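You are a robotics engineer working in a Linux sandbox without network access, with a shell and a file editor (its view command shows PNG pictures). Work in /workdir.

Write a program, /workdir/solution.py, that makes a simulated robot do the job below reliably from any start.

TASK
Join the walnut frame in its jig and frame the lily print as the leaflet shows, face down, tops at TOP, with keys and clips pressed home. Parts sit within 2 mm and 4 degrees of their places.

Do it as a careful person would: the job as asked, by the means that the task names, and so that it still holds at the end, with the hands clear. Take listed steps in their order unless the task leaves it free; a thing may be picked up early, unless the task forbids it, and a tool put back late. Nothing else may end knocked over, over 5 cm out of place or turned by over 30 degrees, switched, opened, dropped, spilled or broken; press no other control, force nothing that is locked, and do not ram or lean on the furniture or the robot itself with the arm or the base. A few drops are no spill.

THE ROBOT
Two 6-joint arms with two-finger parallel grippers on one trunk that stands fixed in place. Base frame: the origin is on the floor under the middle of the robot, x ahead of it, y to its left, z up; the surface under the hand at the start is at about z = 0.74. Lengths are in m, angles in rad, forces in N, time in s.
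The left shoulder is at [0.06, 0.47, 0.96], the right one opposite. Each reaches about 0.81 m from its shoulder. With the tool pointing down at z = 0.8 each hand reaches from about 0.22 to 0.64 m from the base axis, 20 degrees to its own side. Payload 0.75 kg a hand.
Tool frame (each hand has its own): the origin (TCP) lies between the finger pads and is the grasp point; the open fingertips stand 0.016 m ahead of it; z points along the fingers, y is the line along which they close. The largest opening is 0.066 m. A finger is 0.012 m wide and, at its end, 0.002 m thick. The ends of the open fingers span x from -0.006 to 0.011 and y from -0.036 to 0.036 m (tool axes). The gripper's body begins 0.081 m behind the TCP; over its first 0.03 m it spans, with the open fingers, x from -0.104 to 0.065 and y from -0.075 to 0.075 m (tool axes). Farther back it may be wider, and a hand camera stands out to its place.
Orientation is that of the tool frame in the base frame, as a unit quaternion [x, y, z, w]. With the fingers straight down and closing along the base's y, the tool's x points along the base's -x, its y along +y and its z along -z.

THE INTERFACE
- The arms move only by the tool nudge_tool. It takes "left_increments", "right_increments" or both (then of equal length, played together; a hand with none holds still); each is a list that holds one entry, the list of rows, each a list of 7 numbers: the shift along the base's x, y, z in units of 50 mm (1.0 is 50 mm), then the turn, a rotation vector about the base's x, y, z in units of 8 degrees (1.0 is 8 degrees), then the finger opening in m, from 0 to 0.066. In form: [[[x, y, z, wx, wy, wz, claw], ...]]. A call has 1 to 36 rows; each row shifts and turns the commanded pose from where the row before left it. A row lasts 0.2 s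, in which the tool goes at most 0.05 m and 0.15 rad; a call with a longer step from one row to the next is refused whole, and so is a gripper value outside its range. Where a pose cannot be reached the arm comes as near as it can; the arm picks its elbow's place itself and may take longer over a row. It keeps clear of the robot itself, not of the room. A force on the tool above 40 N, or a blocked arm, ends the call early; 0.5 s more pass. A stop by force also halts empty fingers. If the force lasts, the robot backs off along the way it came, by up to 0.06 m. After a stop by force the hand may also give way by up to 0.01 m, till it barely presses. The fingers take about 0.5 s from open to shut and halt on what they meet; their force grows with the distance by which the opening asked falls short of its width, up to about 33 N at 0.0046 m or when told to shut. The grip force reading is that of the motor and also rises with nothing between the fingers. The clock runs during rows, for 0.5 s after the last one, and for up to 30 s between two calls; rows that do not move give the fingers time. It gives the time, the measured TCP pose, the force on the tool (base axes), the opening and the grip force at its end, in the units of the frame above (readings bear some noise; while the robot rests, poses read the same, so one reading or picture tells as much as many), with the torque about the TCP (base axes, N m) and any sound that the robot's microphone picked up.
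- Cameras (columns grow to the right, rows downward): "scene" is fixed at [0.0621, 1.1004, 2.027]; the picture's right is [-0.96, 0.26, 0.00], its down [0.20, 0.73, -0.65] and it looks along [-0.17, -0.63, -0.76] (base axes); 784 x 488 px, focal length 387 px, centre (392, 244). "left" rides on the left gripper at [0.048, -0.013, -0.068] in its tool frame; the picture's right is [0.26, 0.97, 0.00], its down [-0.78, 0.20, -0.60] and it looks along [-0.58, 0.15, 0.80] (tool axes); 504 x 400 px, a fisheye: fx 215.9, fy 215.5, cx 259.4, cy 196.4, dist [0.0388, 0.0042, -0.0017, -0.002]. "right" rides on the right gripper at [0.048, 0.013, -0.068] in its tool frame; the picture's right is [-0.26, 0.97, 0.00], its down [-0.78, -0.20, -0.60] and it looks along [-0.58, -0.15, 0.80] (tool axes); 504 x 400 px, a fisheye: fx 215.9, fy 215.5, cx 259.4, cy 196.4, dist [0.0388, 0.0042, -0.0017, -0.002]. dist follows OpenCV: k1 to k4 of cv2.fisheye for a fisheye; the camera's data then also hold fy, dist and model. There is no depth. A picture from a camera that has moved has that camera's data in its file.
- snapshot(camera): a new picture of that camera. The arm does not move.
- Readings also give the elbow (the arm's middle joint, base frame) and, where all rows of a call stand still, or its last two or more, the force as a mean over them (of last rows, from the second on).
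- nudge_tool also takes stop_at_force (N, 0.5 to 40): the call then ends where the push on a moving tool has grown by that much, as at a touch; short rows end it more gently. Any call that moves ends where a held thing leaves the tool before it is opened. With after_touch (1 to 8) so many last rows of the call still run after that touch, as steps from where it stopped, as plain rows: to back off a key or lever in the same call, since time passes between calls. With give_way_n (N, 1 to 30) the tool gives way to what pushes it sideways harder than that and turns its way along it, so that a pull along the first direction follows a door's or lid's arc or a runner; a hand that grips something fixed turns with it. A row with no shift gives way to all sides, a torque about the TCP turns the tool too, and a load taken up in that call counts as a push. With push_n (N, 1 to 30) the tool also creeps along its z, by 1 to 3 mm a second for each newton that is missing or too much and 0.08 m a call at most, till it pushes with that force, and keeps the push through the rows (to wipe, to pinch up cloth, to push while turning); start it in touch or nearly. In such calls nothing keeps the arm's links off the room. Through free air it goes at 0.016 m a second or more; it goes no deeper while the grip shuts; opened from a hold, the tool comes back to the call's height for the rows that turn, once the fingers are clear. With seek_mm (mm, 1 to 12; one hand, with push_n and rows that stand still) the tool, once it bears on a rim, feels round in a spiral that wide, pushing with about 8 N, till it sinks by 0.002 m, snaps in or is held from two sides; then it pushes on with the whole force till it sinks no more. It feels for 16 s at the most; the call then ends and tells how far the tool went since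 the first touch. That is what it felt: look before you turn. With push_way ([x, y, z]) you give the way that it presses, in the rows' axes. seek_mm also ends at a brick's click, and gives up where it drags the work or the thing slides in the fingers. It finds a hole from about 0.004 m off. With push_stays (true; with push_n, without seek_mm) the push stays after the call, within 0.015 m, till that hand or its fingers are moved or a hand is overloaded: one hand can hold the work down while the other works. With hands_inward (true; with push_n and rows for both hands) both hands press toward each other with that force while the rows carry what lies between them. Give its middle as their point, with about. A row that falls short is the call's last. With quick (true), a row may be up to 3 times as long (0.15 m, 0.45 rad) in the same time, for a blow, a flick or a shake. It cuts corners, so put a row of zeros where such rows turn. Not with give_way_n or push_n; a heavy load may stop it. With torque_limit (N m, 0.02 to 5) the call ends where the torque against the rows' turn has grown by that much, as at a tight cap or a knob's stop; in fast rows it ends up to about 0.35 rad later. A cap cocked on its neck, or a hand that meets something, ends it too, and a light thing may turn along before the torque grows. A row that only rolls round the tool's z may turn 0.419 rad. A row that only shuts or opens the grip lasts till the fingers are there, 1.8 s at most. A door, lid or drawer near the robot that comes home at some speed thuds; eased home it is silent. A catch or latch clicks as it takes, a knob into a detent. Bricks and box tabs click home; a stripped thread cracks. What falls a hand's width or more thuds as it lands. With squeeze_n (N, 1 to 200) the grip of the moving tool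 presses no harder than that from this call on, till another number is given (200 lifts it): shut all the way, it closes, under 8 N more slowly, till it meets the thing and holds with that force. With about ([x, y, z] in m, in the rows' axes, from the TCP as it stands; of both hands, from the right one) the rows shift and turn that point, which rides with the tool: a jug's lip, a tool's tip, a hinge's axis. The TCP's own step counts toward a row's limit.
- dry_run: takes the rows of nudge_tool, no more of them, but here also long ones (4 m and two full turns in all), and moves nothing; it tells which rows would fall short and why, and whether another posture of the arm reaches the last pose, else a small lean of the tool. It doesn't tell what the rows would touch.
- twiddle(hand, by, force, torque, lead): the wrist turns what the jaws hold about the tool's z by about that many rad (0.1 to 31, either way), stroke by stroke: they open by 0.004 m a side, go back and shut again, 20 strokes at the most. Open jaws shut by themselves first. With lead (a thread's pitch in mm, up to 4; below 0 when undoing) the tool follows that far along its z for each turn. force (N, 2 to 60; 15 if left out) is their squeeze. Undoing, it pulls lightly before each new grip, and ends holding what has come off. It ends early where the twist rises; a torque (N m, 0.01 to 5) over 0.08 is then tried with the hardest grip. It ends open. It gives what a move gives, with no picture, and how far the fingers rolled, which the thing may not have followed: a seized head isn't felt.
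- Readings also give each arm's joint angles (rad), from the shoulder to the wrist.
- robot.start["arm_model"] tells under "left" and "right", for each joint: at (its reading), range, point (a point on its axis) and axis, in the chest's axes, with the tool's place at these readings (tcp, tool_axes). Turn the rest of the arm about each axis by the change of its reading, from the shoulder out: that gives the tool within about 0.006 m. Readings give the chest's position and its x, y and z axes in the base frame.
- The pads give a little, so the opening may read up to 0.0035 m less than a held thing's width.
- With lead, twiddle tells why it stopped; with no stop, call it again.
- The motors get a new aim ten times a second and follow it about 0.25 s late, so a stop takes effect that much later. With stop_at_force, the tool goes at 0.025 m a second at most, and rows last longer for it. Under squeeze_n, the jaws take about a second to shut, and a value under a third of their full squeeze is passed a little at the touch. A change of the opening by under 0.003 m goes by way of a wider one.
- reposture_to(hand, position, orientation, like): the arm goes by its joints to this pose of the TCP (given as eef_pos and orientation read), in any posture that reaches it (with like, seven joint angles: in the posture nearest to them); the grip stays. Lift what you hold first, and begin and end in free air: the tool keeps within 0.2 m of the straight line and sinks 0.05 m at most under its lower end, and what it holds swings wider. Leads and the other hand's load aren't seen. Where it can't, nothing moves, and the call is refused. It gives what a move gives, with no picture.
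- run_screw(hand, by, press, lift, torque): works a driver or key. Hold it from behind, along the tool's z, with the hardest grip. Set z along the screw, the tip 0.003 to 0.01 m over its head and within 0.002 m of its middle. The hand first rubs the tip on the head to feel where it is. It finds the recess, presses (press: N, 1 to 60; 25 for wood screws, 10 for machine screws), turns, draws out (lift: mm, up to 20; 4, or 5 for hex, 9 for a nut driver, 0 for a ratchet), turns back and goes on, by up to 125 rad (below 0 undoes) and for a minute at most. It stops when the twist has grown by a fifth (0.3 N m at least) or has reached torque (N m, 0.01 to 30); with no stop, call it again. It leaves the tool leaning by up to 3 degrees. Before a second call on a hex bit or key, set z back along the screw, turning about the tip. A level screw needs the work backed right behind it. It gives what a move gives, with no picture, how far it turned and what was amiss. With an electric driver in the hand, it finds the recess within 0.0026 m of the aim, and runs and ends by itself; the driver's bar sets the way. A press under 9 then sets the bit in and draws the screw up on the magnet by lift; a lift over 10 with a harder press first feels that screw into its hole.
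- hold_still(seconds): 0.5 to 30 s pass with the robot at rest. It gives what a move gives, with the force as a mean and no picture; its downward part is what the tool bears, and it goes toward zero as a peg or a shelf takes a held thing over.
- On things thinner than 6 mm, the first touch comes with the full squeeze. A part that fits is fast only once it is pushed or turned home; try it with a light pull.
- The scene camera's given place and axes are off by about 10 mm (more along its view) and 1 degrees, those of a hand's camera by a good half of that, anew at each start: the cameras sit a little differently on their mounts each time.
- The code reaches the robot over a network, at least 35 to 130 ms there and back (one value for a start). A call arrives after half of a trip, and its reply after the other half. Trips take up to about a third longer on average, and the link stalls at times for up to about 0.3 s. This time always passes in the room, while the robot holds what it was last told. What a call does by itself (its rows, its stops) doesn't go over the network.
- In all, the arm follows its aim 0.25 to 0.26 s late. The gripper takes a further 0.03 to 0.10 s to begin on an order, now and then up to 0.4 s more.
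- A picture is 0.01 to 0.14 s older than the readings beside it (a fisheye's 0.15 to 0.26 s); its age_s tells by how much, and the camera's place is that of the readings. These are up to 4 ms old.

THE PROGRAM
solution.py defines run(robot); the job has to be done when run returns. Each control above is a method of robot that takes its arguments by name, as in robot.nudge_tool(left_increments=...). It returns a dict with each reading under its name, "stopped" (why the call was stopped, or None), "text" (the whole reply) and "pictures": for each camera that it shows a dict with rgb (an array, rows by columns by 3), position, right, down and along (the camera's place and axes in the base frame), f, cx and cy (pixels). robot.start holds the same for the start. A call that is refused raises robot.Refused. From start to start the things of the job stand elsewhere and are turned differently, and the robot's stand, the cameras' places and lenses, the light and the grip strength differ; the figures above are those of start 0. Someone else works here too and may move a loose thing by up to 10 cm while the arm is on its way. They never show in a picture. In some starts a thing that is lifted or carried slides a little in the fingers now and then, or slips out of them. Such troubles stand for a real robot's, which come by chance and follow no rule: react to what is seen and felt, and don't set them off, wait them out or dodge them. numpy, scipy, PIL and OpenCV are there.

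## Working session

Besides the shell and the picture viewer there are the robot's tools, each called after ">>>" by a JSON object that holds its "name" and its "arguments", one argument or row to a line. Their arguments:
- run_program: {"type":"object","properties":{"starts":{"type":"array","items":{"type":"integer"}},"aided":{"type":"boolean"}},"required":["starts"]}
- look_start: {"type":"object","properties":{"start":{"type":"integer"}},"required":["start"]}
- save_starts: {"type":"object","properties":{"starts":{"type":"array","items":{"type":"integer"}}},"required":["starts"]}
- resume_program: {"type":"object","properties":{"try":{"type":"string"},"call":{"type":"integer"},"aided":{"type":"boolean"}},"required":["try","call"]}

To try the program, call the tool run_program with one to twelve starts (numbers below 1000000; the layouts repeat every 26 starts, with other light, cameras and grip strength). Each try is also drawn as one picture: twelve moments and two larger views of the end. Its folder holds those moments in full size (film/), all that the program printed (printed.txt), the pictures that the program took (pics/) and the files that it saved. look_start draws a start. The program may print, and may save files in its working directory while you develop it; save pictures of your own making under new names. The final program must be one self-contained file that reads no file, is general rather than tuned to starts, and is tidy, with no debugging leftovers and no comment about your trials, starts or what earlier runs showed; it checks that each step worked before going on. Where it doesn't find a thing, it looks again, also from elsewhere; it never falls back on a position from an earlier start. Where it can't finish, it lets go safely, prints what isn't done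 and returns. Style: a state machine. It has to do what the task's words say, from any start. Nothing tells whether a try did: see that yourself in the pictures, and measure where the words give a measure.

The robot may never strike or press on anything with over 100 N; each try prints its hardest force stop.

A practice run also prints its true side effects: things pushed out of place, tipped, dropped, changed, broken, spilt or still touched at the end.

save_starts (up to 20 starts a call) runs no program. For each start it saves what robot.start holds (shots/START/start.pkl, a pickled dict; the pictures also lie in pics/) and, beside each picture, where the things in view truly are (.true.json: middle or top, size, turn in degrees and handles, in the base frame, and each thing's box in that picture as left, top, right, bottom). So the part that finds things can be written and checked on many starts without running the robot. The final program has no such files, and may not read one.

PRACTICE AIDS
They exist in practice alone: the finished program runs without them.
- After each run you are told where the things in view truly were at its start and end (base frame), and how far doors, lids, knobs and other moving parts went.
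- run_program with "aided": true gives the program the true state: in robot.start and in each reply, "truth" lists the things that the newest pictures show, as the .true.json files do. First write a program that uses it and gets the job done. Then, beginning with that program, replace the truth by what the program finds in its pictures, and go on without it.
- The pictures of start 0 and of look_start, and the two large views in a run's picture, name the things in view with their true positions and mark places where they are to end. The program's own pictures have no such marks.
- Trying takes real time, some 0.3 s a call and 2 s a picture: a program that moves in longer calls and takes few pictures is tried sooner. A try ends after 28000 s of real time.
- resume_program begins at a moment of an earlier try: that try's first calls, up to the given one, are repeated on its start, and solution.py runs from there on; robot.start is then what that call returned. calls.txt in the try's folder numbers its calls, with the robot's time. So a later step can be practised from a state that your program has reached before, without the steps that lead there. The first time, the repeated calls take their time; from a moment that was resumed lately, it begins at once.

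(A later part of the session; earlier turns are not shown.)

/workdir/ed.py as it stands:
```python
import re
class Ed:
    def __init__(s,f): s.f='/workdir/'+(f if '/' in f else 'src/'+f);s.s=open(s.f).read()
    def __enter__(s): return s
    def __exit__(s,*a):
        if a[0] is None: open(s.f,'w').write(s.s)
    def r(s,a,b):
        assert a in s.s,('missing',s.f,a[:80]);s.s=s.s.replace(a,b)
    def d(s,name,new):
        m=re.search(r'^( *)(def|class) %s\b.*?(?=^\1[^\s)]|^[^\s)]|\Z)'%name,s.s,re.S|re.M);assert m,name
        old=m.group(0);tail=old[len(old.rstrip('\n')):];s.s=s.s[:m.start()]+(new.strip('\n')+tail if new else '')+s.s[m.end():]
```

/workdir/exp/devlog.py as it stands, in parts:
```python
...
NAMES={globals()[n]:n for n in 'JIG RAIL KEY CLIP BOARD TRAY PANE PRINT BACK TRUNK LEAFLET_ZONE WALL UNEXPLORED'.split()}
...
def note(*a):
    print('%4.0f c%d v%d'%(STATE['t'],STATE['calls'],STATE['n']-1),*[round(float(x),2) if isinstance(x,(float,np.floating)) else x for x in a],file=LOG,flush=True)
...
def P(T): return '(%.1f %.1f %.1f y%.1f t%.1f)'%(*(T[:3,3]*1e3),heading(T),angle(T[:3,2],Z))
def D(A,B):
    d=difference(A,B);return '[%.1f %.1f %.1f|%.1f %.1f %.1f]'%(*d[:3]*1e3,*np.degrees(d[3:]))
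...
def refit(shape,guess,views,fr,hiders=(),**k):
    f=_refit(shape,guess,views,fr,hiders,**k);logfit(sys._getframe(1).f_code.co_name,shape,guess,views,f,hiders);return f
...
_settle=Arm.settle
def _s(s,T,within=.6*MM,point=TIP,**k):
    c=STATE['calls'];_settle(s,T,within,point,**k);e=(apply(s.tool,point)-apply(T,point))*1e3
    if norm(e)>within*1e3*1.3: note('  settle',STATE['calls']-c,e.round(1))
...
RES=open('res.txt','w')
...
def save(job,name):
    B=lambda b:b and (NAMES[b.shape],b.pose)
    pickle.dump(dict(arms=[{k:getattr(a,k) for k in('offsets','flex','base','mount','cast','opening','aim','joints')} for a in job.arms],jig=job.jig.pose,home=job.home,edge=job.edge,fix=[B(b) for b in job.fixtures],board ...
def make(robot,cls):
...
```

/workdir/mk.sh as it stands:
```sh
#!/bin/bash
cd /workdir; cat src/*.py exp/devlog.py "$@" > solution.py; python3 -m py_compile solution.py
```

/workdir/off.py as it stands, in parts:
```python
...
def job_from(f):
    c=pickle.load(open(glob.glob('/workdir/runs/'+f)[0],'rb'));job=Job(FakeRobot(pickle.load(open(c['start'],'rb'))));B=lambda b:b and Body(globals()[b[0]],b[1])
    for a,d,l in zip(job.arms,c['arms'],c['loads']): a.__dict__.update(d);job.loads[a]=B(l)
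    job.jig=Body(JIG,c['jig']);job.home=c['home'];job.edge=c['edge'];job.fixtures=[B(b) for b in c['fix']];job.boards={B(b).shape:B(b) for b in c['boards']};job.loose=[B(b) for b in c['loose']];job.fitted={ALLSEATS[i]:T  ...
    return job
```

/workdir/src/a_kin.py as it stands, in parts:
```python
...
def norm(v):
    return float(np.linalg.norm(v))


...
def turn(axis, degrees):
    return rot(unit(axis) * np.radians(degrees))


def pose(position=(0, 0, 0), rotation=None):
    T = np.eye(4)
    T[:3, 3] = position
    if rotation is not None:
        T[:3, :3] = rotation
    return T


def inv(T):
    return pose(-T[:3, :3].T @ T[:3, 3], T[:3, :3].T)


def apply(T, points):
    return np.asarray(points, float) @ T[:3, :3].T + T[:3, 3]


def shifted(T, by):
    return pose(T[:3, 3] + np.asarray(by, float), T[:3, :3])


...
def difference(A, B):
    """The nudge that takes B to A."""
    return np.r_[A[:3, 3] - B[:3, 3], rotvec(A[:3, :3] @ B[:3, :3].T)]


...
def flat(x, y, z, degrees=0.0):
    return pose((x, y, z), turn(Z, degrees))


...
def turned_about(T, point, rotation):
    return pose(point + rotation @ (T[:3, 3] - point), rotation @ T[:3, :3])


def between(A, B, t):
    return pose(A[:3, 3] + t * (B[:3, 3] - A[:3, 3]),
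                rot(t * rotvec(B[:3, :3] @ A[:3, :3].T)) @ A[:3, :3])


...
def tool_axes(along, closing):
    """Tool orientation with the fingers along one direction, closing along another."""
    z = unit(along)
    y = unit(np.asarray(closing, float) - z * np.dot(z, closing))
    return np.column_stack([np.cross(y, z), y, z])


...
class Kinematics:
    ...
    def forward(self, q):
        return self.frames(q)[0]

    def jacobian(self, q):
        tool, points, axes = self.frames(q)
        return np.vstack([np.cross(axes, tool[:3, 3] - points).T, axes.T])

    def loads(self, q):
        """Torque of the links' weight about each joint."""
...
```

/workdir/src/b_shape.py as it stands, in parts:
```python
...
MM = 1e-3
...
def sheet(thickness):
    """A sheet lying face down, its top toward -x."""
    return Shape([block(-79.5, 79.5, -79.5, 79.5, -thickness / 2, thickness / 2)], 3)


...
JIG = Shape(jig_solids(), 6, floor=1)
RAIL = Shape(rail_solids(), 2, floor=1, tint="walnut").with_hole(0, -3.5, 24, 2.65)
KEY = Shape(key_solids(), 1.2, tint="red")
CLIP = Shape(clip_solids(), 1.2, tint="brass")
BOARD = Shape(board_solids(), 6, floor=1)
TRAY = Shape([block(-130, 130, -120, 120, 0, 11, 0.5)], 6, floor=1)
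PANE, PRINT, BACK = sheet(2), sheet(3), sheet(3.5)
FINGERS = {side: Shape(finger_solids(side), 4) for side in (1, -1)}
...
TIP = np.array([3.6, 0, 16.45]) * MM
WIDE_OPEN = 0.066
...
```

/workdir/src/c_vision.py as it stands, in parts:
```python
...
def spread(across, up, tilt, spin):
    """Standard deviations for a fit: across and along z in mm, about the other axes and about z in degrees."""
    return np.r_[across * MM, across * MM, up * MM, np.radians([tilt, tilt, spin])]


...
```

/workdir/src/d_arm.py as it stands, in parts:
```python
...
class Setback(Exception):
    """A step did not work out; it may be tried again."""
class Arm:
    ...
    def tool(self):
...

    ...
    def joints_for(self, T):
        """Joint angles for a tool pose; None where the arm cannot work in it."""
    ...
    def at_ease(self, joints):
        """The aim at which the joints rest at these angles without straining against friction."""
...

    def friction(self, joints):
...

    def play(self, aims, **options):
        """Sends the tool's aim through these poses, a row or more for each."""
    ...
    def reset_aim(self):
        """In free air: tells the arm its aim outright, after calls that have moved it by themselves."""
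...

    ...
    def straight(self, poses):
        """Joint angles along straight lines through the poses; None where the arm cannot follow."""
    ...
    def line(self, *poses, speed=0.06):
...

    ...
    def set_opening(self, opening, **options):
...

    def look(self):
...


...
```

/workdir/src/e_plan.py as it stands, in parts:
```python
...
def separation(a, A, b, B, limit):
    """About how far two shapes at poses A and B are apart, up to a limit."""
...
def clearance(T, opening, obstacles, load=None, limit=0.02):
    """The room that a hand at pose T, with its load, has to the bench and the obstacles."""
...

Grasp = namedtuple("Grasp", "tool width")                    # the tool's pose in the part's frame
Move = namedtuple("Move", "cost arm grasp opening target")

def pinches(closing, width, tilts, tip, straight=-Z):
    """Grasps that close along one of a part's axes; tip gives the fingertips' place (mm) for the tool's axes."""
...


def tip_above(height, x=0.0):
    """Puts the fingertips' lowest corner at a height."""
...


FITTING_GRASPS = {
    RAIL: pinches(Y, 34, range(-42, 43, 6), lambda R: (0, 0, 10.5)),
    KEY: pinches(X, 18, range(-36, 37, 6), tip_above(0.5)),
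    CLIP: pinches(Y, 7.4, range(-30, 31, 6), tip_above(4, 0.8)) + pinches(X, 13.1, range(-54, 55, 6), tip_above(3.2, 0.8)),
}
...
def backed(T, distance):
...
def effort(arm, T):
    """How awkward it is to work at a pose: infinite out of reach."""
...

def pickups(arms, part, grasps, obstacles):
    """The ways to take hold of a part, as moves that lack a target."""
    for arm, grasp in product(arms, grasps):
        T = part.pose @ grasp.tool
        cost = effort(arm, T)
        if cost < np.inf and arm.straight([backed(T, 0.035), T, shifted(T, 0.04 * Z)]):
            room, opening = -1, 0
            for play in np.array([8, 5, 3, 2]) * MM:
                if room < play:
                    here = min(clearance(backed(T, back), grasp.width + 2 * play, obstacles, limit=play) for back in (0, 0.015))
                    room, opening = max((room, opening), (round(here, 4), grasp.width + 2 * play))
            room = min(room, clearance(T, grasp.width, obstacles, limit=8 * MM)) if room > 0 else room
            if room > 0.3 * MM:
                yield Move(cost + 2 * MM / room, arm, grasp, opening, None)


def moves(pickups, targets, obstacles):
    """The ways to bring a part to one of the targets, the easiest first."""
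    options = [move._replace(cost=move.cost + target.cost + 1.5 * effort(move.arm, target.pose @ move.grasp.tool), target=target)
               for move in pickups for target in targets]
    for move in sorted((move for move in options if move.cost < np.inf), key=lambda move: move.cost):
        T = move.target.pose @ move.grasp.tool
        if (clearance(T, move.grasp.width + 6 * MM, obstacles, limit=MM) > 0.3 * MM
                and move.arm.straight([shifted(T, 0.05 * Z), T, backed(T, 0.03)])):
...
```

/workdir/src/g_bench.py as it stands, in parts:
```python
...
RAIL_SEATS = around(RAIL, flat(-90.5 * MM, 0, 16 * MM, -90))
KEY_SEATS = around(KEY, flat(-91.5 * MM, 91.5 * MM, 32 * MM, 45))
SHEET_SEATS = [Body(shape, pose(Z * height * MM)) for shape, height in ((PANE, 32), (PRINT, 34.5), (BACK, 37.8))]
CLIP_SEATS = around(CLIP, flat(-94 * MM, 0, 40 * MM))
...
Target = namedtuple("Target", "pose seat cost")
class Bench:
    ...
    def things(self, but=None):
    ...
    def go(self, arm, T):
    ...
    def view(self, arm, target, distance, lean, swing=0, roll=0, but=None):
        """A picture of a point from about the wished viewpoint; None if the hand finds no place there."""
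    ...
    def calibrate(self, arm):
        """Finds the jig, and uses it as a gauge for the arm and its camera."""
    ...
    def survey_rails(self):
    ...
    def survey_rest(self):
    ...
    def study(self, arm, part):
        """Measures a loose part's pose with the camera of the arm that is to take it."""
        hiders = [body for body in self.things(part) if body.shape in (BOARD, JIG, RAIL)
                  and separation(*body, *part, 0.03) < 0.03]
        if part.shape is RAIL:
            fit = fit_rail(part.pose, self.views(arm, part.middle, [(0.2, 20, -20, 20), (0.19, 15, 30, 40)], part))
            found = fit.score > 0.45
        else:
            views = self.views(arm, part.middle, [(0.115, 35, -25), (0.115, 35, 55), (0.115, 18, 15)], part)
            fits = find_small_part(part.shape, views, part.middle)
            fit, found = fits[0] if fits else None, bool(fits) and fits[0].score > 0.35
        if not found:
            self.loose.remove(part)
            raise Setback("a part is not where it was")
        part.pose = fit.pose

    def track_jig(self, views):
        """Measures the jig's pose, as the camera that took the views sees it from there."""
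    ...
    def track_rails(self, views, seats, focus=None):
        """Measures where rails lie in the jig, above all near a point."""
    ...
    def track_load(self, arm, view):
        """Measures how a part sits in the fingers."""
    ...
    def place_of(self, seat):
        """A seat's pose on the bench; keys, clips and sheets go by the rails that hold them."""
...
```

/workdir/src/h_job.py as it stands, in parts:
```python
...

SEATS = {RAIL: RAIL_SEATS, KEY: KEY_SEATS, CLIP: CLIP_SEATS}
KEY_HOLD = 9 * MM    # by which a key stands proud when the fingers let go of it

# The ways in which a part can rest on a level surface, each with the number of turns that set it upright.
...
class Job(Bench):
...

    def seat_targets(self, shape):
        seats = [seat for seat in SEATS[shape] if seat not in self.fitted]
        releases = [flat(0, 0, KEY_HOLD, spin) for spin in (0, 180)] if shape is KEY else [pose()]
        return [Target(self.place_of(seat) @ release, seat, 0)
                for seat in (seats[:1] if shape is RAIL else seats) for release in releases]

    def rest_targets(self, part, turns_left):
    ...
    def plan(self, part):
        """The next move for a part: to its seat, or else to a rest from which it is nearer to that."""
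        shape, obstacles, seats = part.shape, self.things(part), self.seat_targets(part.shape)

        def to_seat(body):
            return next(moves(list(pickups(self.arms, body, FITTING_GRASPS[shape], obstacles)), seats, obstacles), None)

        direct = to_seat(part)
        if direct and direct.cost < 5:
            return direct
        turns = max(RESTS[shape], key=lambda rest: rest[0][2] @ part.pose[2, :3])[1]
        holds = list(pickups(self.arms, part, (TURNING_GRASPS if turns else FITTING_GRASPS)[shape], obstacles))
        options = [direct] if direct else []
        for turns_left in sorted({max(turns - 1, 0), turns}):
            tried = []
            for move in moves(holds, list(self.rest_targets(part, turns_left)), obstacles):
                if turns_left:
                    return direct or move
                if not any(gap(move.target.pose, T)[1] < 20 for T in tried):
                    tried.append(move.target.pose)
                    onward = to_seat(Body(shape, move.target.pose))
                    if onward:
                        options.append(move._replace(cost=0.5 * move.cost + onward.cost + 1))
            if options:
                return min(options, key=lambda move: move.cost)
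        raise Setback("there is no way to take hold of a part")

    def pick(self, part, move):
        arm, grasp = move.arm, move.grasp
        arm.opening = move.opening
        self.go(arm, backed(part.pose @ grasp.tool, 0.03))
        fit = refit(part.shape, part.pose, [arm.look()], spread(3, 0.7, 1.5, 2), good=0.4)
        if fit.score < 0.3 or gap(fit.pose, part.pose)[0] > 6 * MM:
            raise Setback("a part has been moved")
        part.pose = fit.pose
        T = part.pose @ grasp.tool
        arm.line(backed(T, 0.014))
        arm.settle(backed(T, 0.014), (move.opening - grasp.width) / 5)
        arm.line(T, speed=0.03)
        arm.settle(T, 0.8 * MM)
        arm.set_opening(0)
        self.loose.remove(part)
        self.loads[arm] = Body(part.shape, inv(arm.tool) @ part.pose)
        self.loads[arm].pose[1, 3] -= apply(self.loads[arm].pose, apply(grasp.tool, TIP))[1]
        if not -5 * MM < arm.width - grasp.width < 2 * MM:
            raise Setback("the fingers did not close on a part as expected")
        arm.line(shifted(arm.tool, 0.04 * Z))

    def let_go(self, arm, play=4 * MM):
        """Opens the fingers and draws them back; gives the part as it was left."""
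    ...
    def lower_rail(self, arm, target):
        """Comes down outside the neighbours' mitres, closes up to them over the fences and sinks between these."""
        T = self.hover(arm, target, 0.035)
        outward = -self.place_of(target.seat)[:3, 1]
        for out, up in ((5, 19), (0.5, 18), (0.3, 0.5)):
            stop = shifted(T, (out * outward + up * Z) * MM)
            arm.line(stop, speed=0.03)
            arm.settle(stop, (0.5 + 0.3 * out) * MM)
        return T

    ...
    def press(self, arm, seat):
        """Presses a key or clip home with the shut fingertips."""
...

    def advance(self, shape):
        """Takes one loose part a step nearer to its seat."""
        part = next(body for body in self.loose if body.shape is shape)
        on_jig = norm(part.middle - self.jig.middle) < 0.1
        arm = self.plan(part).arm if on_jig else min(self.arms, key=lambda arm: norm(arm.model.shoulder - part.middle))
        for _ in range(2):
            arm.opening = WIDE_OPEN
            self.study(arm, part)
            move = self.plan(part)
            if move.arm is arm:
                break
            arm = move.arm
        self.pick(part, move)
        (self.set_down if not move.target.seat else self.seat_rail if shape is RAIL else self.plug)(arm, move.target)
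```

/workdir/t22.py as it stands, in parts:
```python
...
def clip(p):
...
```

```bash
cd /workdir && python3 - <<'E'
from ed import *
with Ed('d_arm.py') as e:
    e.r("SAG = np.array([0, 2.8, 2.1, 8, 6, 0]) * 1e-3            # rad per N m of the links' weight",
        "GIVE = np.array([14, 2.8, 2.1, 8, 6, 20]) * 1e-3         # rad by which a joint yields to 1 N m")
    e.r("self.SAG","self.GIVE")
    e.d('settle','''
    def lead(self, goal):
        """What has to be added to the aim for the joints to get to the goal despite their friction."""
        return self.friction(goal) * np.clip((goal - self.joints) / 0.0015, -1, 1)

    def settle(self, T, across=0.7 * MM, up=1.5 * MM, point=TIP):
        """Works a point of the tool onto its place at pose T, in small corrections."""
        goal, trim = self.joints_for(T), np.zeros(3)
        for attempt in range(7):
            error = apply(T, point) - apply(self.tool, point)
            if goal is None or max(norm(error[:2]) / across, abs(error[2]) / up) < 1 + 0.1 * attempt:
                break
            trim = np.clip(trim + 0.4 * error, -3 * MM, 3 * MM)
            ease = self.at_ease(goal)
            self.play([shifted(self.model.forward(q), trim) for q in (ease + 0.85 * self.lead(goal), ease)])

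    def push(self, T, force, way=-Z, stride=4 * MM):
        """Advances along a way to pose T against a resistance of up to about a force; gives the distance left."""
        strain = 0
        for _ in range(25):
            left = (T - self.tool)[:3, 3] @ way
            wished = max(left - stride, 0)
            goal = self.joints_for(shifted(T, -wished * way))
            if goal is None or left < 0.7 * MM or strain >= force:
                break
            levers = way @ self.model.jacobian(goal)[:3]
            aim = self.model.forward(self.at_ease(goal) + self.lead(goal) + strain * self.GIVE * levers)
            self.play([between(self.aim, aim, 0.7), aim])
            strain = max(strain + ((T - self.tool)[:3, 3] @ way - wished) / (self.GIVE @ levers ** 2), 0)
        return left
''')
with Ed('e_plan.py') as e:
    e.r("lambda R: (0, 0, 10.5))","tip_above(7.8))")
    e.r("tip_above(0.5))","tip_above(-2.3))")
with Ed('g_bench.py') as e:
    e.r('''        freedom = np.r_[5 * MM, 0.5 * MM, 3 * MM, np.radians([4, 12, 2])]
        slides = [np.r_[x * MM * view.tool[:3, 0], pitch * view.tool[:3, 1]] for x in (-4, 4, 0, -8, 8) for pitch in (0, -0.15, 0.15)]
''','''        freedom = np.r_[5 * MM, 0.5 * MM, 3 * MM, np.radians([4, 12, 2])]
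        slides = [np.r_[view.tool[:3, :3] @ (x, 0, z) * MM, view.tool[:3, :3] @ (roll, pitch, 0)]
                  for x, z in ((0, 0), (0, 4), (-4, 0), (4, 2), (0, 9), (-8, 2), (8, 2))
                  for roll, pitch in ((0, 0), (0, -0.15), (0, 0.15), (-0.15, 0), (0.15, 0))][1:]
''')
with Ed('h_job.py') as e:
    e.r("KEY_HOLD = 9 * MM ","KEY_HOLD = 11 * MM")
    e.r("arm.settle(backed(T, 0.014), (move.opening - grasp.width) / 5)","arm.settle(backed(T, 0.014), (move.opening - grasp.width) / 5, 4 * MM)")
    e.r("arm.settle(T, 0.8 * MM)","arm.settle(T, 0.7 * MM + grasp.width / 30, 1.2 * MM)")
    e.r("arm.settle(T, MM)\n        self.loose","arm.settle(T, 3 * MM, MM)\n        self.loose")
    e.r("(0.5 + 0.3 * out) * MM)","(0.7 + 0.3 * out) * MM)")
    e.d('plug','''
    def plug(self, arm, target):
        """Sets a key or clip into its hole."""
        load = self.loads[arm]
        depth = 5 * MM
        for attempt in range(6):
            T = self.hover(arm, target, depth + 0.014, attempt > 0)
            arm.line(shifted(T, (depth + 3 * MM) * Z), speed=0.03)
            arm.settle(shifted(T, (depth + 3 * MM) * Z), 0.6 * MM, point=apply(load.pose, Z * load.shape.low[2]))
            note('ABOVE', D(arm.tool, T))
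            left = arm.push(T, 3)
            note('PLUG', D(arm.tool, T), arm.force)
            arm.look()
            if left < 2.2 * MM:
                break
            arm.line(shifted(arm.tool, 0.012 * Z))
        self.fitted[target.seat] = inv(self.jig.pose) @ self.let_go(arm).pose
        self.press(arm, target.seat)
''')
    e.r('''        arm.settle(shifted(T, (proud + 3 * MM) * Z))
        arm.look()
        for force in (8, 15, 25):
            arm.play([arm.aim] * 8, push_n=force, push_way=[0, 0, -1])
            note('PRESS', force, difference(arm.tool, T)[:3] * 1e3, arm.force)
''','''        arm.settle(shifted(T, (proud + 3 * MM) * Z), MM, 2 * MM)
        arm.look()
        arm.push(shifted(T, -0.01 * Z), 18, stride=5 * MM)
        note('PRESS', D(arm.tool, T), arm.force)
        arm.look()
''')
    e.d('hover','''
    def hover(self, arm, target, height, again=False):
        """Brings the load over a target and measures both; gives the tool pose that puts it there."""
        def goal():
            return self.aim_of(target) @ inv(self.loads[arm].pose)

        views = []
        for above in (height,) if again else (height + 0.045, height):
            if views or again:
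                arm.line(shifted(goal(), above * Z))
            else:
                self.go(arm, shifted(goal(), above * Z))
            views.append(arm.look())
            self.track_load(arm, views[-1])
            self.track_jig(views)
        if target.seat in KEY_SEATS + CLIP_SEATS:
            focus = self.place_of(target.seat)[:3, 3]
            self.track_rails(views, [seat for seat in RAIL_SEATS if norm(self.place_of(seat)[:3, 3] - focus) < 0.11], focus)
        return goal()
''')
    e.r('''        return [Target(self.place_of(seat) @ release, seat, 0)
                for seat''','''        return [Target(self.place_of(seat) @ release, seat, release, 0)
                for seat''')
    e.r("yield Target(T, None, 5 * norm(spot))","yield Target(T, None, inv(self.jig.pose) @ T, 5 * norm(spot))")
    e.r('''    def plan(self, part):''','''    def aim_of(self, target):
        """Where a target is by the latest look."""
        return (self.place_of(target.seat) if target.seat else self.jig.pose) @ target.local

    def plan(self, part):''')
    e.r("self.lower_rail(arm, target._replace(pose=self.place_of(target.seat)))","self.lower_rail(arm, target)")
with Ed('g_bench.py') as e:
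    e.r('"pose seat cost")','"pose seat local cost")    # local: the pose in the frame of the seat, or of the jig')
with Ed('exp/devlog.py') as e:
    e.r('''def _s(s,T,within=.6*MM,point=TIP,**k):
    c=STATE['calls'];_settle(s,T,within,point,**k);e=(apply(s.tool,point)-apply(T,point))*1e3
    if norm(e)>within*1e3*1.3: note('  settle',STATE['calls']-c,e.round(1))''','''def _s(s,T,across=.7*MM,up=1.5*MM,point=TIP):
    c=STATE['calls'];_settle(s,T,across,up,point);e=(apply(s.tool,point)-apply(T,point))*1e3
    print('settle',STATE['calls']-c,e.round(1),file=RES,flush=True)
    if STATE['calls']-c>5: note('  settle',STATE['calls']-c,e.round(1))''')
    e.r("        r=s.reply;pickle.dump","        if sys._getframe(1).f_code.co_name=='push': l=sys._getframe(1).f_locals;print('push',STATE['calls'],D(s.tool,l['T']),'%.1f'%l['strain'],s.force,file=RES,flush=True)\n        r=s.reply;pickle.dump")
E
./mk.sh exp/e8.py; grep -h CHECKPOINT runs/015_*/log.txt; cat > t35.py <<'E'
from off import *
job=job_from('015_start0/ck_RAIL.pkl');print(P(job.jig.pose),[ (P(b.pose)) for b in job.loose if b.shape is KEY])
for a in job.arms:
    for S in (KEY,CLIP):
      print(a.hand,[round(min(effort(a,t.pose@g.tool) for g in FITTING_GRASPS[S]),1) for t in job.seat_targets(S)])
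E
python3 t35.py; grep -A3 "PLAN KEY\|SETBACK" runs/015_start0/log.txt | grep "PLAN\|SETB" | head -20
```

```text
 114 c59 v26 CHECKPOINT survey 59
 360 c244 v50 CHECKPOINT RAIL 244
 115 c59 v26 CHECKPOINT survey 59
 364 c235 v50 CHECKPOINT RAIL 235
 902 c522 v98 CHECKPOINT KEY 522
 121 c59 v26 CHECKPOINT survey 59
(426.2 -69.5 740.6 y-1.7 t0.8) ['(409.1 141.1 758.3 y0.0 t0.0)', '(344.1 276.7 760.0 y0.0 t0.0)', '(327.8 348.2 750.2 y0.0 t0.0)', '(328.5 227.5 749.2 y0.0 t0.0)']
left [np.float64(0.0), np.float64(0.0), inf, inf, inf, inf, inf, inf]
left [np.float64(0.4), np.float64(0.3), inf, inf]
right [np.float64(0.4), np.float64(0.4), np.float64(1.3), np.float64(1.3), np.float64(0.2), np.float64(0.2), 0.0, 0.0]
right [0.0, np.float64(0.6), np.float64(0.6), 0.0]
 378 c251 v53 PLAN KEY (409.6 141.3 757.5 y177.1 t1.4) left cost 0.35 w 18/34 lean 5>6 seat 4 0.2s
 469 c298 v60 PLAN KEY (345.2 277.3 757.4 y-12.0 t0.8) left cost 2.76 w 18/34 lean 18>19 seat (428.9 -32.4 770.2 y178.4 t1.6) 3.0s
 506 c319 v63 PLAN KEY (423.0 -26.6 773.9 y177.7 t0.4) right cost 0.6 w 18/34 lean 12>11 seat 7 0.1s
 523 c326 v66 PLAN KEY (424.3 -27.8 770.8 y-1.6 t1.0) right cost 0.62 w 18/34 lean 13>11 seat 7 0.1s
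 620 c377 v73 SETBACK there is no way to take hold of a part
 659 c393 v81 SETBACK there is no way to take hold of a part
 698 c409 v89 SETBACK there is no way to take hold of a part
 737 c425 v97 SETBACK there is no way to take hold of a part
```

```bash
cd /workdir && python3 - <<'E'
from ed import *
with Ed('b_shape.py') as e:
    e.r("PANE, PRINT, BACK = sheet(2)","SHEETS = PANE, PRINT, BACK = sheet(2)")
with Ed('e_plan.py') as e:
    e.r('''"tool width")                    #''','''"tool width cost", defaults=[0])    #''')
    e.r('''FITTING_GRASPS = {
''','''def edge_pinches(shape):
    """Grasps on a sheet's top edge; where reach is short, the fingers may lean out of its plane."""
    tip = np.array([-62, 0, 0])
    return [Grasp(turned_about(grasp.tool, tip * MM, turn(Y, -lean)), grasp.width, ((lean - 2) / 5) ** 2)
            for grasp in pinches(Z, 2 * shape.high[2] / MM, range(-60, 61, 10), lambda R: tip, straight=X)
            for lean in (2, 5, 8, 11, 14)]


FITTING_GRASPS = {
    **{shape: edge_pinches(shape) for shape in SHEETS},
''')
    e.r("        cost = effort(arm, T)\n","        cost = grasp.cost + effort(arm, T)\n")
with Ed('g_bench.py') as e:
    e.r('''        hiders = [body for body in self.things(part) if body.shape in (BOARD, JIG, RAIL)
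                  and separation(*body, *part, 0.03) < 0.03]
''','')
    e.r('''            found = fit.score > 0.45
        else:''','''            found = fit.score > 0.45
        elif part.shape in SHEETS:
            views = self.views(arm, part.middle + 0.04 * Z, [(0.22, 25, 0, 40), (0.22, 30, -30, -30)])
            fit = refit(part.shape, part.pose, views, spread(5, 2, 1.5, 1.5), [self.boards[BOARD]])
            found = fit.score > 0.35
        else:''')
with Ed('h_job.py') as e:
    e.r('''SEATS = {RAIL: RAIL_SEATS, KEY: KEY_SEATS, CLIP: CLIP_SEATS}
KEY_HOLD = 11 * MM   # by which a key stands proud when the fingers let go of it
''','''SEATS = RAIL_SEATS + KEY_SEATS + SHEET_SEATS + CLIP_SEATS
PLUG_DEPTH = 5 * MM    # to which the fingers put a key or clip into its hole
STAND_ANGLE = 60       # at which they stand a sheet in the frame


def far_edge(shape):
    return np.array([shape.high[0], 0, shape.low[2]])


# The poses, in the frame of its seat, in which the fingers let go of a part.
RELEASES = {
    RAIL: [pose(0.7 * MM * Z)],
    KEY: [flat(0, 0, 16 * MM - PLUG_DEPTH, spin) for spin in (0, 180)],
    CLIP: [flat(0, 0, 7 * MM - PLUG_DEPTH)],
    **{shape: [shifted(turned_about(pose(), far_edge(shape), turn(Y, STAND_ANGLE)), -7 * MM * X)] for shape in SHEETS},
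}
''')
    e.d('seat_targets','''
    def seat_targets(self, shape):
        seats = [seat for seat in SEATS if seat.shape is shape and seat not in self.fitted]
        return [Target(self.place_of(seat) @ release, seat, release, 0)
                for seat in (seats[:1] if shape is RAIL else seats) for release in RELEASES[shape]]
''')
    e.r('''        if direct and direct.cost < 5:
            return direct
''','''        if direct and (direct.cost < 5 or shape in SHEETS):
            return direct
        if shape in SHEETS:
            raise Setback("there is no way to take hold of a sheet")
''')
    e.r("        depth = 5 * MM\n","        depth = PLUG_DEPTH\n")
    e.r("(0.3, 0.5)):","(0.3, 0)):")
    e.r('''    def advance(self''','''    def lay_sheet(self, arm, target):
        """Stands a sheet on its far edge in the frame, one corner first, and lets it down on the lower finger."""
        shape = self.loads[arm].shape
        T = self.hover(arm, target, 0.03)
        seat = self.place_of(target.seat)
        aside = seat[:3, 1] * np.sign(seat[:3, 1] @ T[:3, 0])
        corner = apply(seat, far_edge(shape)) + shape.high[1] * aside
        canted = turned_about(T, corner, turn(np.cross(Z, aside), 5))
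        arm.line(shifted(canted, 0.02 * Z - 4 * MM * aside), shifted(canted, -4 * MM * aside), speed=0.03)
        arm.look()
        arm.line(shifted(canted, 1.5 * MM * aside), shifted(T, 1.5 * MM * aside), speed=0.02)
        arm.look()

        arm.set_opening(0.044)
        self.loads[arm] = None
        lower = -np.sign(T[2, 1])
        flattest = pose(rotation=tool_axes(seat[:3, :3] @ (0.55, 0, -0.8) + 0.5 * T[1, 2] * Y, T[:3, 1]))
        stops = []
        for share in np.linspace(0, 1, 7):
            R = between(T, flattest, min(1.5 * share, 1))[:3, :3]
            leaning = turned_about(pose(), far_edge(shape), turn(Y, 10 + (STAND_ANGLE - 22) * (1 - share)))
            edge = apply(seat @ leaning, far_edge(shape) * (-1, 1, 1))
            stops.append(pose(edge - R @ (TIP + (0, lower * 0.024, -0.022)), R))
        tip = apply(stops[-1], TIP + lower * 0.022 * Y)
        stops[-1] = shifted(stops[-1], Z * (self.jig.pose[2, 3] + 0.044 - tip[2]))
        arm.line(*stops, speed=0.05)
        arm.settle(stops[-1], 3 * MM)
        arm.look()
        arm.line(shifted(stops[-1], -0.025 * seat[:3, 0]), shifted(stops[-1], 0.03 * (Z - seat[:3, 0])), speed=0.03)
        arm.look()
        self.fitted[target.seat] = inv(self.jig.pose) @ seat

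    def advance(self''')
    e.r("self.seat_rail if shape is RAIL else self.plug)","self.seat_rail if shape is RAIL else self.lay_sheet if shape in SHEETS else self.plug)")
E
cat > t35.py <<'E'
from off import *
job=job_from('015_start0/ck_RAIL.pkl')
for dx,dy,jx in((0,0,0),(.05,0,.016),(.05,.05,.016),(-.05,0,0)):
    job=job_from('015_start0/ck_RAIL.pkl')
    for b in job.loose+[job.boards[BOARD]]+job.fixtures[1:]: b.pose=shifted(b.pose,(dx,dy,0))
    job.jig.pose=shifted(job.jig.pose,(jx,dy,0))
    for S in SHEETS:
        p=next(b for b in job.loose if b.shape is S)
        try:
            m=job.plan(p);g=m.grasp;print(dx,dy,m.arm.hand,'%.1f'%m.cost,g.cost,g.tool[:3,2],g.tool[:3,1],m.opening,m.arm.joints_for(p.pose@g.tool),m.arm.joints_for(m.target.pose@g.tool))
        except Setback as e: print(e)
        job.loose.remove(p)
E
python3 t35.py
```

```text
0 0 left 1.7 0.0 [ 0.98 -0.17  0.03] [ 0.03  0.   -1.  ] 0.018000000000000002 [0.41 0.46 1.45 0.12 1.16 1.89] [ 1.11  0.85  0.85 -0.49  1.06  2.71]
0 0 left 1.7 0.0 [ 0.98 -0.17  0.03] [ 0.03  0.   -1.  ] 0.019 [0.36 0.67 1.08 0.12 1.31 1.87] [ 1.11  0.85  0.85 -0.49  1.07  2.71]
0 0 left 2.9 0.36 [ 0.94 -0.34  0.08] [-0.09  0.    1.  ] 0.0195 [ 0.28  0.89  0.7   0.28  1.39 -1.37] [ 1.09  0.73  1.1  -0.5   0.76 -0.41]
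0.05 0 left 1.8 0.0 [ 0.94 -0.34  0.03] [-0.03  0.    1.  ] 0.018000000000000002 [ 0.32  0.6   1.25  0.31  1.2  -1.4 ] [ 1.05  0.78  1.01 -0.39  0.8  -0.51]
0.05 0 left 2.2 0.0 [ 0.94 -0.34  0.03] [ 0.03  0.   -1.  ] 0.019 [0.27 0.86 0.77 0.29 1.41 1.77] [ 1.04  0.76  1.05 -0.39  0.78  2.63]
there is no way to take hold of a sheet
0.05 0.05 left 1.4 0.0 [ 0.98 -0.17  0.03] [-0.03  0.    1.  ] 0.018000000000000002 [ 0.29  0.57  1.26  0.13  1.25 -1.35] [ 1.04  0.71  1.11 -0.5   0.93 -0.43]
0.05 0.05 left 1.8 0.0 [ 0.98 -0.17  0.03] [-0.03  0.    1.  ] 0.019 [ 0.26  0.85  0.76  0.12  1.48 -1.35] [ 1.04  0.71  1.11 -0.5   0.93 -0.43]
0.05 0.05 left 10.1 5.76 [ 0.91 -0.34  0.23] [-0.24  0.    0.97] 0.0195 [ 0.19  0.94  0.63  0.27  1.3  -1.5 ] [ 1.05  0.58  1.44 -0.88  0.55 -0.11]
-0.05 0 left 1.7 0.0 [ 0.98 -0.17  0.03] [ 0.03  0.   -1.  ] 0.018000000000000002 [0.46 0.32 1.68 0.13 1.06 1.93] [ 1.11  0.85  0.85 -0.49  1.06  2.71]
-0.05 0 left 1.7 0.0 [ 0.98 -0.17  0.03] [ 0.03  0.   -1.  ] 0.019 [0.4  0.5  1.38 0.12 1.18 1.89] [ 1.11  0.85  0.85 -0.49  1.07  2.71]
-0.05 0 left 1.7 0.0 [ 0.98 -0.17  0.03] [ 0.03  0.   -1.  ] 0.0195 [0.35 0.73 0.97 0.12 1.36 1.87] [ 1.11  0.85  0.84 -0.49  1.08  2.7 ]
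```

```bash
cd /workdir && python3 - <<'E'
from ed import *
with Ed('e_plan.py') as e:
    e.r('''Grasp = namedtuple("Grasp", "tool width cost", defaults=[0])    # the tool's pose in the part's frame
Move = namedtuple("Move", "cost arm grasp opening target")''','''Grasp = namedtuple("Grasp", "tool width")                          # the tool's pose in the part's frame
Move = namedtuple("Move", "cost arm grasp approach opening target")    # approach: that pose before the fingers shut''')
    e.d('edge_pinches','')
    e.r("    **{shape: edge_pinches(shape) for shape in SHEETS},","    **{shape: pinches(Z, 2 * shape.high[2] / MM, range(-50, 51, 10), lambda R: (-62, 0, 0), X) for shape in SHEETS},")
    e.d('pickups','''
def pickups(arms, part, grasps, obstacles):
    """The ways to take hold of a part, as moves that lack a target.

    Where reach is short the fingers meet the part askew, and it aligns itself as they shut."""
    for arm, grasp in product(arms, grasps):
        approaches = [(turned_about(grasp.tool, apply(grasp.tool, TIP), turn(grasp.tool[:3, 0], skew)), (skew / 6) ** 2)
                      for skew in ((0, 4, -4, 8, -8, 11, -11, 14, -14) if part.shape in SHEETS else (0,))]
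        cost, approach = min(((effort(arm, part.pose @ at) + extra, at) for at, extra in approaches
                              if part.pose[2, :3] @ at[:3, 2] < -0.45
                              and arm.joints_for(shifted(part.pose @ at, 0.045 * Z)) is not None),
                             key=lambda pair: pair[0], default=(np.inf, pose()))
        T = part.pose @ approach
        if cost < np.inf and arm.straight([backed(T, 0.035), T, shifted(T, 0.04 * Z)]):
            room, opening = -1, 0
            for play in np.array([8, 5, 3, 2]) * MM:
                if room < play:
                    here = min(clearance(backed(T, back), grasp.width + 2 * play, obstacles, limit=play) for back in (0, 0.015))
                    room, opening = max((room, opening), (round(here, 4), grasp.width + 2 * play))
            room = min(room, clearance(T, grasp.width, obstacles, limit=8 * MM)) if room > 0 else room
            if room > 0.3 * MM:
                yield Move(cost + 2 * MM / room, arm, grasp, approach, opening, None)
''')
with Ed('h_job.py') as e:
    e.r("self.go(arm, backed(part.pose @ grasp.tool, 0.03))","self.go(arm, backed(part.pose @ move.approach, 0.03))")
    e.r("        T = part.pose @ grasp.tool\n        arm.line(backed(T, 0.014))\n        arm.settle(backed(T, 0.014)","        T = part.pose @ move.approach\n        near = backed(T, 0.02 if grasp.width < 4 * MM or part.shape is RAIL else 0.014)\n        arm.line(near)\n        arm.settle(near")
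E
sed -i 's/g.cost,g.tool\[:3,2\],g.tool\[:3,1\]/m.approach[:3,2],m.approach[:3,1]/' t35.py; python3 t35.py | head -9
cat > exp/e8.py <<'E'
def run(robot):
    job,res=make(robot,Job)
    def ck(n):
        a=job.left;a.play([a.aim]);save(job,n)
    def check(arm):
        arm.opening=WIDE_OPEN
        V=job.views(arm,job.jig.pose[:3,3]+.03*Z,[(.22,15,0,20),(.2,30,0,-40)]);job.track_jig(V);job.track_rails(V,[s for s in RAIL_SEATS if s in job.fitted])
        note('RAILS',[D(job.fitted[s],s.pose) for s in RAIL_SEATS if s in job.fitted])
    try:
        if not res:
            for a in job.arms: a.reset_aim()
            for a in job.arms: job.calibrate(a)
            job.survey_rails();job.survey_rest();job.unexplored=[];ck('survey')
        for S in TODO:
            n=0
            while any(s not in job.fitted for s in SEATS if s.shape is S):
                try: job.advance(S)
                except Setback as e:
                    note('SETBACK',e);n+=1
                    if any(job.loads.values()): raise
                    if n>2: break
                    if 'no way' not in str(e):
                        job.survey_rails() if S is RAIL else job.survey_rest()
                        job.loose=[b for b in job.loose if not any(s.shape is b.shape and s in SHEET_SEATS for s in job.fitted)]
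            check(job.left if S in SHEETS else job.right);ck(NAMES[S])
    except Exception as e:
        note(traceback.format_exc()[-700:]);print(repr(e))
E
echo "TODO=(KEY,PANE,PRINT,BACK,CLIP)" > exp/todo.py; ./mk.sh exp/e8.py exp/todo.py
```

```text
0 0 left 1.7 [ 0.98 -0.17  0.  ] [ 0.  0. -1.] 0.018000000000000002 [0.4  0.48 1.41 0.13 1.2  1.89] [ 1.1   0.86  0.81 -0.45  1.09  2.68]
0 0 left 1.7 [ 0.94 -0.34  0.  ] [0. 0. 1.] 0.019 [ 0.31  0.67  1.12  0.31  1.29 -1.38] [ 1.06  0.75  1.03 -0.36  0.82 -0.51]
0 0 left 2.8 [ 0.94 -0.34  0.07] [ 0.07 -0.02 -1.  ] 0.0195 [0.26 1.03 0.44 0.3  1.59 1.83] [ 1.05  0.73  1.07 -0.36  0.81  2.63]
0.05 0 left 1.7 [ 0.94 -0.34  0.  ] [ 0.  0. -1.] 0.018000000000000002 [0.3  0.62 1.22 0.32 1.24 1.74] [ 1.03  0.77  1.02 -0.34  0.81  2.59]
0.05 0 left 2.3 [ 0.94 -0.34  0.07] [ 0.07 -0.02 -1.  ] 0.019 [0.27 0.9  0.69 0.3  1.48 1.79] [ 1.03  0.77  1.01 -0.34  0.82  2.59]
0.05 0 left 9.3 [ 0.84 -0.49  0.24] [-0.21  0.12  0.97] 0.0195 None [ 0.99  0.7   1.17 -0.17  0.58 -0.7 ]
0.05 0.05 left 1.2 [ 0.98 -0.17  0.  ] [0. 0. 1.] 0.018000000000000002 [ 0.29  0.6   1.21  0.14  1.31 -1.35] [ 1.03  0.72  1.08 -0.45  0.96 -0.47]
0.05 0.05 left 1.9 [ 0.98 -0.17  0.07] [-0.07  0.01  1.  ] 0.019 [ 0.26  0.89  0.67  0.13  1.55 -1.34] [ 1.03  0.72  1.07 -0.45  0.96 -0.47]
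0.05 0.05 left 8.0 [ 0.91 -0.33  0.24] [ 0.23 -0.08 -0.97] 0.0195 None [ 0.98  0.6   1.3  -0.34  0.68  2.57]
```

>>> {"name": "resume_program", "arguments": {
  "try": "015_start0",
  "call": 244,
  "aided": true
}}

```text
start 0: the program ran to its end; ended at 666 s after 179 calls; force stops 0; side effects: join jig was pushed out of place; picture: runs/021_start0/film.png
truly, at the start (base frame, m): mitred rail middle [0.516, -0.542, 0.752], turned -23.0 degrees; mitred rail middle [0.549, -0.291, 0.763], turned -174.0 degrees; mitred rail middle [0.515, -0.412, 0.763], turned -13.0 degrees; mitred rail middle [0.501, -0.471, 0.763], turned -13.0 degrees; acrylic pane middle [0.497, 0.249, 0.831], turned -90.0 degrees; lily pond print middle [0.56, 0.249, 0.831], turned -90.0 degrees; hardboard back middle [0.626, 0.249, 0.831], turned -90.0 degrees; dovetail key middle [0.325, 0.35, 0.748], turned 138.0 degrees; retaining clip middle [0.445, 0.31, 0.761], turned 69.0 degrees; dovetail key middle [0.342, 0.278, 0.759], turned -57.0 degrees; retaining clip middle [0.428, 0.274, 0.761], turned -90.0 degrees; dovetail key middle [0.325, 0.229, 0.748], turned -126.0 degrees; retaining clip middle [0.428, 0.224, 0.761], turned -90.0 degrees; dovetail key middle [0.406, 0.143, 0.759], turned 131.0 degrees; retaining clip middle [0.465, 0.154, 0.758], turned -23.0 degrees; squaring jig middle [0.5, -0.066, 0.755], turned -90.0 degrees
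truly, at the end (base frame, m): mitred rail middle [0.333, -0.065, 0.769], turned -92.0 degrees; mitred rail middle [0.515, -0.07, 0.769], turned 88.0 degrees; mitred rail middle [0.421, -0.158, 0.769], turned -2.0 degrees; mitred rail middle [0.427, 0.023, 0.769], turned 178.0 degrees; acrylic pane middle [0.495, 0.246, 0.831], turned -90.0 degrees; lily pond print middle [0.56, 0.249, 0.831], turned -90.0 degrees; hardboard back middle [0.627, 0.249, 0.831], turned -90.0 degrees; dovetail key middle [0.513, -0.162, 0.773], turned -2.0 degrees; retaining clip middle [0.465, 0.153, 0.758], turned -23.0 degrees; squaring jig middle [0.424, -0.067, 0.755], turned -92.0 degrees; moulding board middle [0.521, -0.383, 0.745], turned -103.0 degrees; sheet board middle [0.495, 0.249, 0.756], turned -90.0 degrees; framing leaflet middle [0.838, -0.097, 0.873], turned -100.0 degrees
Setback('the left arm cannot reach that far')
```

```bash
cd /workdir; ls runs | tail -2; cut -c1-170 runs/021*/log.txt | head -150
```

```text
020_start5
021_start0
 360 c244 v-1 RESUMED 359.6 359.6
 378 c251 v2   f0 small KEY 0.76 338 [0.2 0.4 -1.5|-1.2 -0.8 -2.8]
 378 c251 v2     (409.4 141.4 756.8 y-2.8 t1.4) [(0.76, 0.88, 0), (0.76, 0.88, 0), (0.76, 0.88, 0), (0.76, 0.88, 0)]
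 378 c251 v2 PLAN KEY (409.4 141.4 756.8 y-2.8 t1.4) left cost 0.48 w 18/28 lean 5>6 seat 4 0.2s
 386 c254 v3   f1 pick KEY 0.8 115 [-1.9 1.2 0.3|1.3 1.6 -0.2]
 390 c257 v3   grip 17.1
 398 c261 v4   f2 track_load KEY 0.79 61 [0.6 0.2 -1.3|0.8 1.8 -1.7]
 398 c261 v4   f3 track_jig JIG 0.79 115 [0.4 1.6 -0.1|-0.8 -0.0 -0.1]
 401 c263 v5   f4 track_load KEY 0.69 61 [-0.3 -0.0 0.3|-1.0 0.9 -0.6]
 401 c263 v5   f5 track_jig JIG 0.81 195 [0.5 -0.2 -1.3|-0.9 -1.4 -0.0]
 401 c263 v5   f6 track_rails RAIL 0.48 145 [0.7 -1.5 1.5|0.6 -0.1 -0.1]
 401 c263 v5   f7 track_rails RAIL 0.48 198 [1.0 -1.3 1.6|-0.3 0.3 -1.0]
 405 c266 v5 ABOVE [0.3 -0.4 9.2|-0.1 0.0 0.1]
 407 c268 v5 PLUG [0.3 -0.6 4.0|-0.1 0.1 0.0] [-6.  10.1  8. ]
 410 c272 v7   f8 track_load KEY 0.76 53 [-0.2 0.2 0.6|1.4 -2.8 1.5]
 410 c272 v7   f9 track_jig JIG 0.78 91 [0.1 0.1 -1.4|-0.7 -1.2 -0.0]
 410 c272 v7   f10 track_rails RAIL 0.59 60 [-0.2 -0.4 0.6|0.2 0.0 -0.0]
 410 c272 v7   f11 track_rails RAIL 0.52 88 [-0.9 1.2 1.2|-0.2 0.5 0.7]
 414 c274 v7 ABOVE [-0.2 -0.4 8.3|-0.1 -0.1 -0.4]
 416 c277 v7 PLUG [-0.5 -0.0 2.3|-0.0 0.1 -0.1] [-5.8  9.4  7.5]
 420 c281 v9   f12 track_load KEY 0.74 54 [-0.2 0.1 0.2|-0.3 1.1 -0.7]
 420 c281 v9   f13 track_jig JIG 0.81 109 [-0.4 0.4 -1.6|-0.6 -1.1 -0.0]
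 420 c281 v9   f14 track_rails RAIL 0.58 58 [0.3 0.3 0.4|0.1 0.1 0.1]
 420 c281 v9   f15 track_rails RAIL 0.51 83 [-0.2 0.9 1.0|0.1 0.2 0.0]
 424 c284 v9 ABOVE [-0.4 0.5 8.2|0.1 0.2 -0.1]
 426 c287 v9 PLUG [1.0 -1.0 1.5|-0.1 -0.1 -0.2] [-7.  11.   5.1]
 440 c301 v11 PRESS [1.9 -0.6 6.8|-0.4 -0.4 0.2] [-4.5  8.1 20.6]
 457 c310 v15   f16 small KEY 0.7 335 [1.2 0.3 -2.5|-1.2 0.2 167.9]
 457 c310 v15     (345.3 277.0 757.5 y167.9 t0.9) [(0.7, 0.85, 0), (0.7, 0.84, 0), (0.7, 0.84, 0), (0.7, 0.84, 0)]
 457 c310 v15 PLAN KEY (345.3 277.0 757.5 y167.9 t0.9) left cost 3.04 w 18/34 lean 18>19 seat (427.3 -32.3 769.3 y13.2 t1.3) 3.3s
 466 c313 v16   f17 pick KEY 0.75 95 [-0.6 0.3 0.3|-0.1 0.0 -0.7]
 471 c316 v16   grip 16.8
 481 c320 v17   f18 track_load KEY 0.77 58 [-0.1 0.5 2.3|4.2 2.6 0.0]
 481 c320 v17   f19 track_jig JIG 0.53 161 [-1.1 -1.7 0.7|0.1 0.2 0.4]
 484 c322 v18   f20 track_load KEY 0.73 59 [-0.2 -0.3 0.0|-2.7 2.0 -0.2]
 484 c322 v18   f21 track_jig JIG 0.6 261 [-0.2 -0.3 1.0|-0.0 0.3 -0.1]
 494 c330 v18 PLAN KEY (427.2 -34.7 773.0 y13.7 t0.5) right cost 1.02 w 18/34 lean 11>12 seat 6 0.2s
 510 c337 v21   f22 small KEY 0.82 311 [1.5 0.0 -2.9|-0.1 0.5 -164.5]
 510 c337 v21     (428.7 -34.7 770.2 y-164.5 t0.3) [(0.82, 0.83, 0), (0.82, 0.83, 0), (0.56, 0.84, 176), (0.54, 0.85, 175)]
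 510 c337 v21 PLAN KEY (428.7 -34.7 770.2 y-164.5 t0.3) right cost 1.3 w 18/34 lean 6>6 seat 6 0.2s
 517 c340 v22   f23 pick KEY 0.79 88 [-0.9 -1.5 0.6|-1.5 0.2 -0.9]
 526 c346 v22   grip 16.8
 536 c350 v23   f24 track_load KEY 0.84 50 [0.2 0.0 0.4|-0.1 0.8 0.3]
 536 c350 v23   f25 track_jig JIG 0.7 142 [-1.0 -1.0 -0.8|2.2 -0.6 -0.1]
 538 c352 v24   f26 track_load KEY 0.75 66 [-0.2 1.1 -2.4|-4.4 -3.4 -0.6]
 538 c352 v24   f27 track_jig JIG 0.7 261 [-0.3 0.0 -0.3|2.5 -1.6 0.1]
 538 c352 v24   f28 track_rails RAIL 0.62 160 [2.9 0.3 0.8|-0.2 0.1 -0.2]
 538 c352 v24   f29 track_rails RAIL 0.66 153 [0.7 1.9 -1.7|-0.1 0.4 -0.1]
 542 c354 v24 ABOVE [-0.1 0.6 9.3|-0.2 -0.0 0.2]
 544 c356 v24 PLUG [-0.8 0.5 0.0|-0.0 0.2 0.2] [-0.4 -0.5  4.6]
 556 c369 v26 TEXT None heard: snap
 560 c372 v26 PRESS [2.2 1.4 0.6|0.4 -0.4 -0.2] [-9.  -6.8 18.1]
 584 c382 v30   f30 small KEY 0.71 330 [1.2 1.2 -3.4|1.9 0.8 -176.4]
 584 c382 v30     (329.0 349.5 746.8 y-176.4 t1.3) [(0.71, 0.89, 0), (0.71, 0.88, 0), (0.71, 0.88, 0), (0.71, 0.87, 0)]
 584 c382 v30 SETBACK there is no way to take hold of a part
 602 c388 v33   f31 small KEY 0.71 334 [0.1 0.2 0.0|0.4 -1.0 3.7]
 602 c388 v33     (329.1 349.7 746.8 y3.7 t1.0) [(0.71, 0.9, 0), (0.71, 0.89, 0), (0.57, 0.89, 179), (0.56, 0.89, 178)]
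 602 c388 v33 SETBACK there is no way to take hold of a part
 620 c394 v36   f32 small KEY 0.71 334 [0.0 0.3 0.0|1.6 0.5 -176.4]
 620 c394 v36     (329.1 350.0 746.9 y-176.5 t1.1) [(0.71, 0.9, 0), (0.71, 0.89, 0), (0.54, 0.9, 176), (0.53, 0.9, 176)]
 620 c394 v36 SETBACK there is no way to take hold of a part
 631 c399 v38   f33 track_jig JIG 0.68 307 [2.2 0.8 0.5|0.7 -0.3 -0.2]
 631 c399 v38   f34 track_rails RAIL 0.75 485 [-0.7 1.7 -2.4|-0.4 -0.4 -0.1]
 631 c399 v38   f35 track_rails RAIL 0.75 714 [-0.3 -1.8 -3.2|-0.1 -0.5 0.7]
 631 c399 v38   f36 track_rails RAIL 0.79 832 [-3.3 -0.6 -0.9|-0.1 -0.0 -0.2]
 631 c399 v38   f37 track_rails RAIL 0.68 565 [-0.7 -1.6 0.8|1.4 -0.5 0.1]
 631 c399 v38 RAILS ['[-0.3 1.3 0.3|1.6 -1.8 -0.3]', '[-1.8 -1.7 0.6|-1.3 1.2 0.6]', '[-1.7 0.1 0.8|-1.1 0.3 -0.4]', '[0.2 1.6 0.1|2.5 -0.2 -0.2]']
 632 c400 v38 CHECKPOINT KEY 400
 642 c405 v40   f38 study PANE 0.59 453 [3.9 -0.8 -1.3|-0.7 1.0 -1.3]
 642 c405 v40 PLAN PANE (503.0 246.5 829.0 y-167.0 t91.1) left cost 1.69 w 2/18 lean 20>35 seat 8 0.1s
 646 c408 v41   f39 pick PANE 0.4 212 [4.2 -4.2 -0.2|3.6 3.0 1.6]
 658 c418 v41   settle 7 [ 7.   5.8 21.9]
 659 c419 v41   grip 0.0
 666 c423 v42   f40 track_load PANE 0.42 81 [0.7 3.1 -1.3|51.9 -0.6 26.5]
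 666 c423 v42   f41 track_jig JIG 0.69 128 [-1.2 0.1 2.9|1.9 -0.1 0.0]
 666 c423 v42 SETBACK the left arm cannot reach that far
 666 c423 v42 ", line 1744, in advance
    (self.set_down if not move.target.seat else self.seat_rail if shape is RAIL else self.lay_sheet if shape in SHEETS else self.plug)(arm, move.target)
    ~~~~~~~~~~~~~~~~~~~~~~~~~~~~~~~~~~~~~~~~~~~~~~~~~~~~~~~~~~~~~~~~~~~~~~~~~~~~~~~~~~~~~~~~~~~~~~~~~~~~~~~~~~~~~~~~~~~~~~~~~~~~~~~~~~^^^^^^^^^^^^^^^^^^
  File "solution.py", line 1702, in lay_sheet
    T = self.hover(arm, target, 0.03)
  File "solution.py", line 1624, in hover
    arm.line(shifted(goal(), above * Z))
    ~~~~~~~~^^^^^^^^^^^^^^^^^^^^^^^^^^^^
  File "solution.py", line 810, in line
    raise Setback("the %s arm cannot reach that far" % self.hand)
<run_path>.Setback: the left arm cannot reach that far
```

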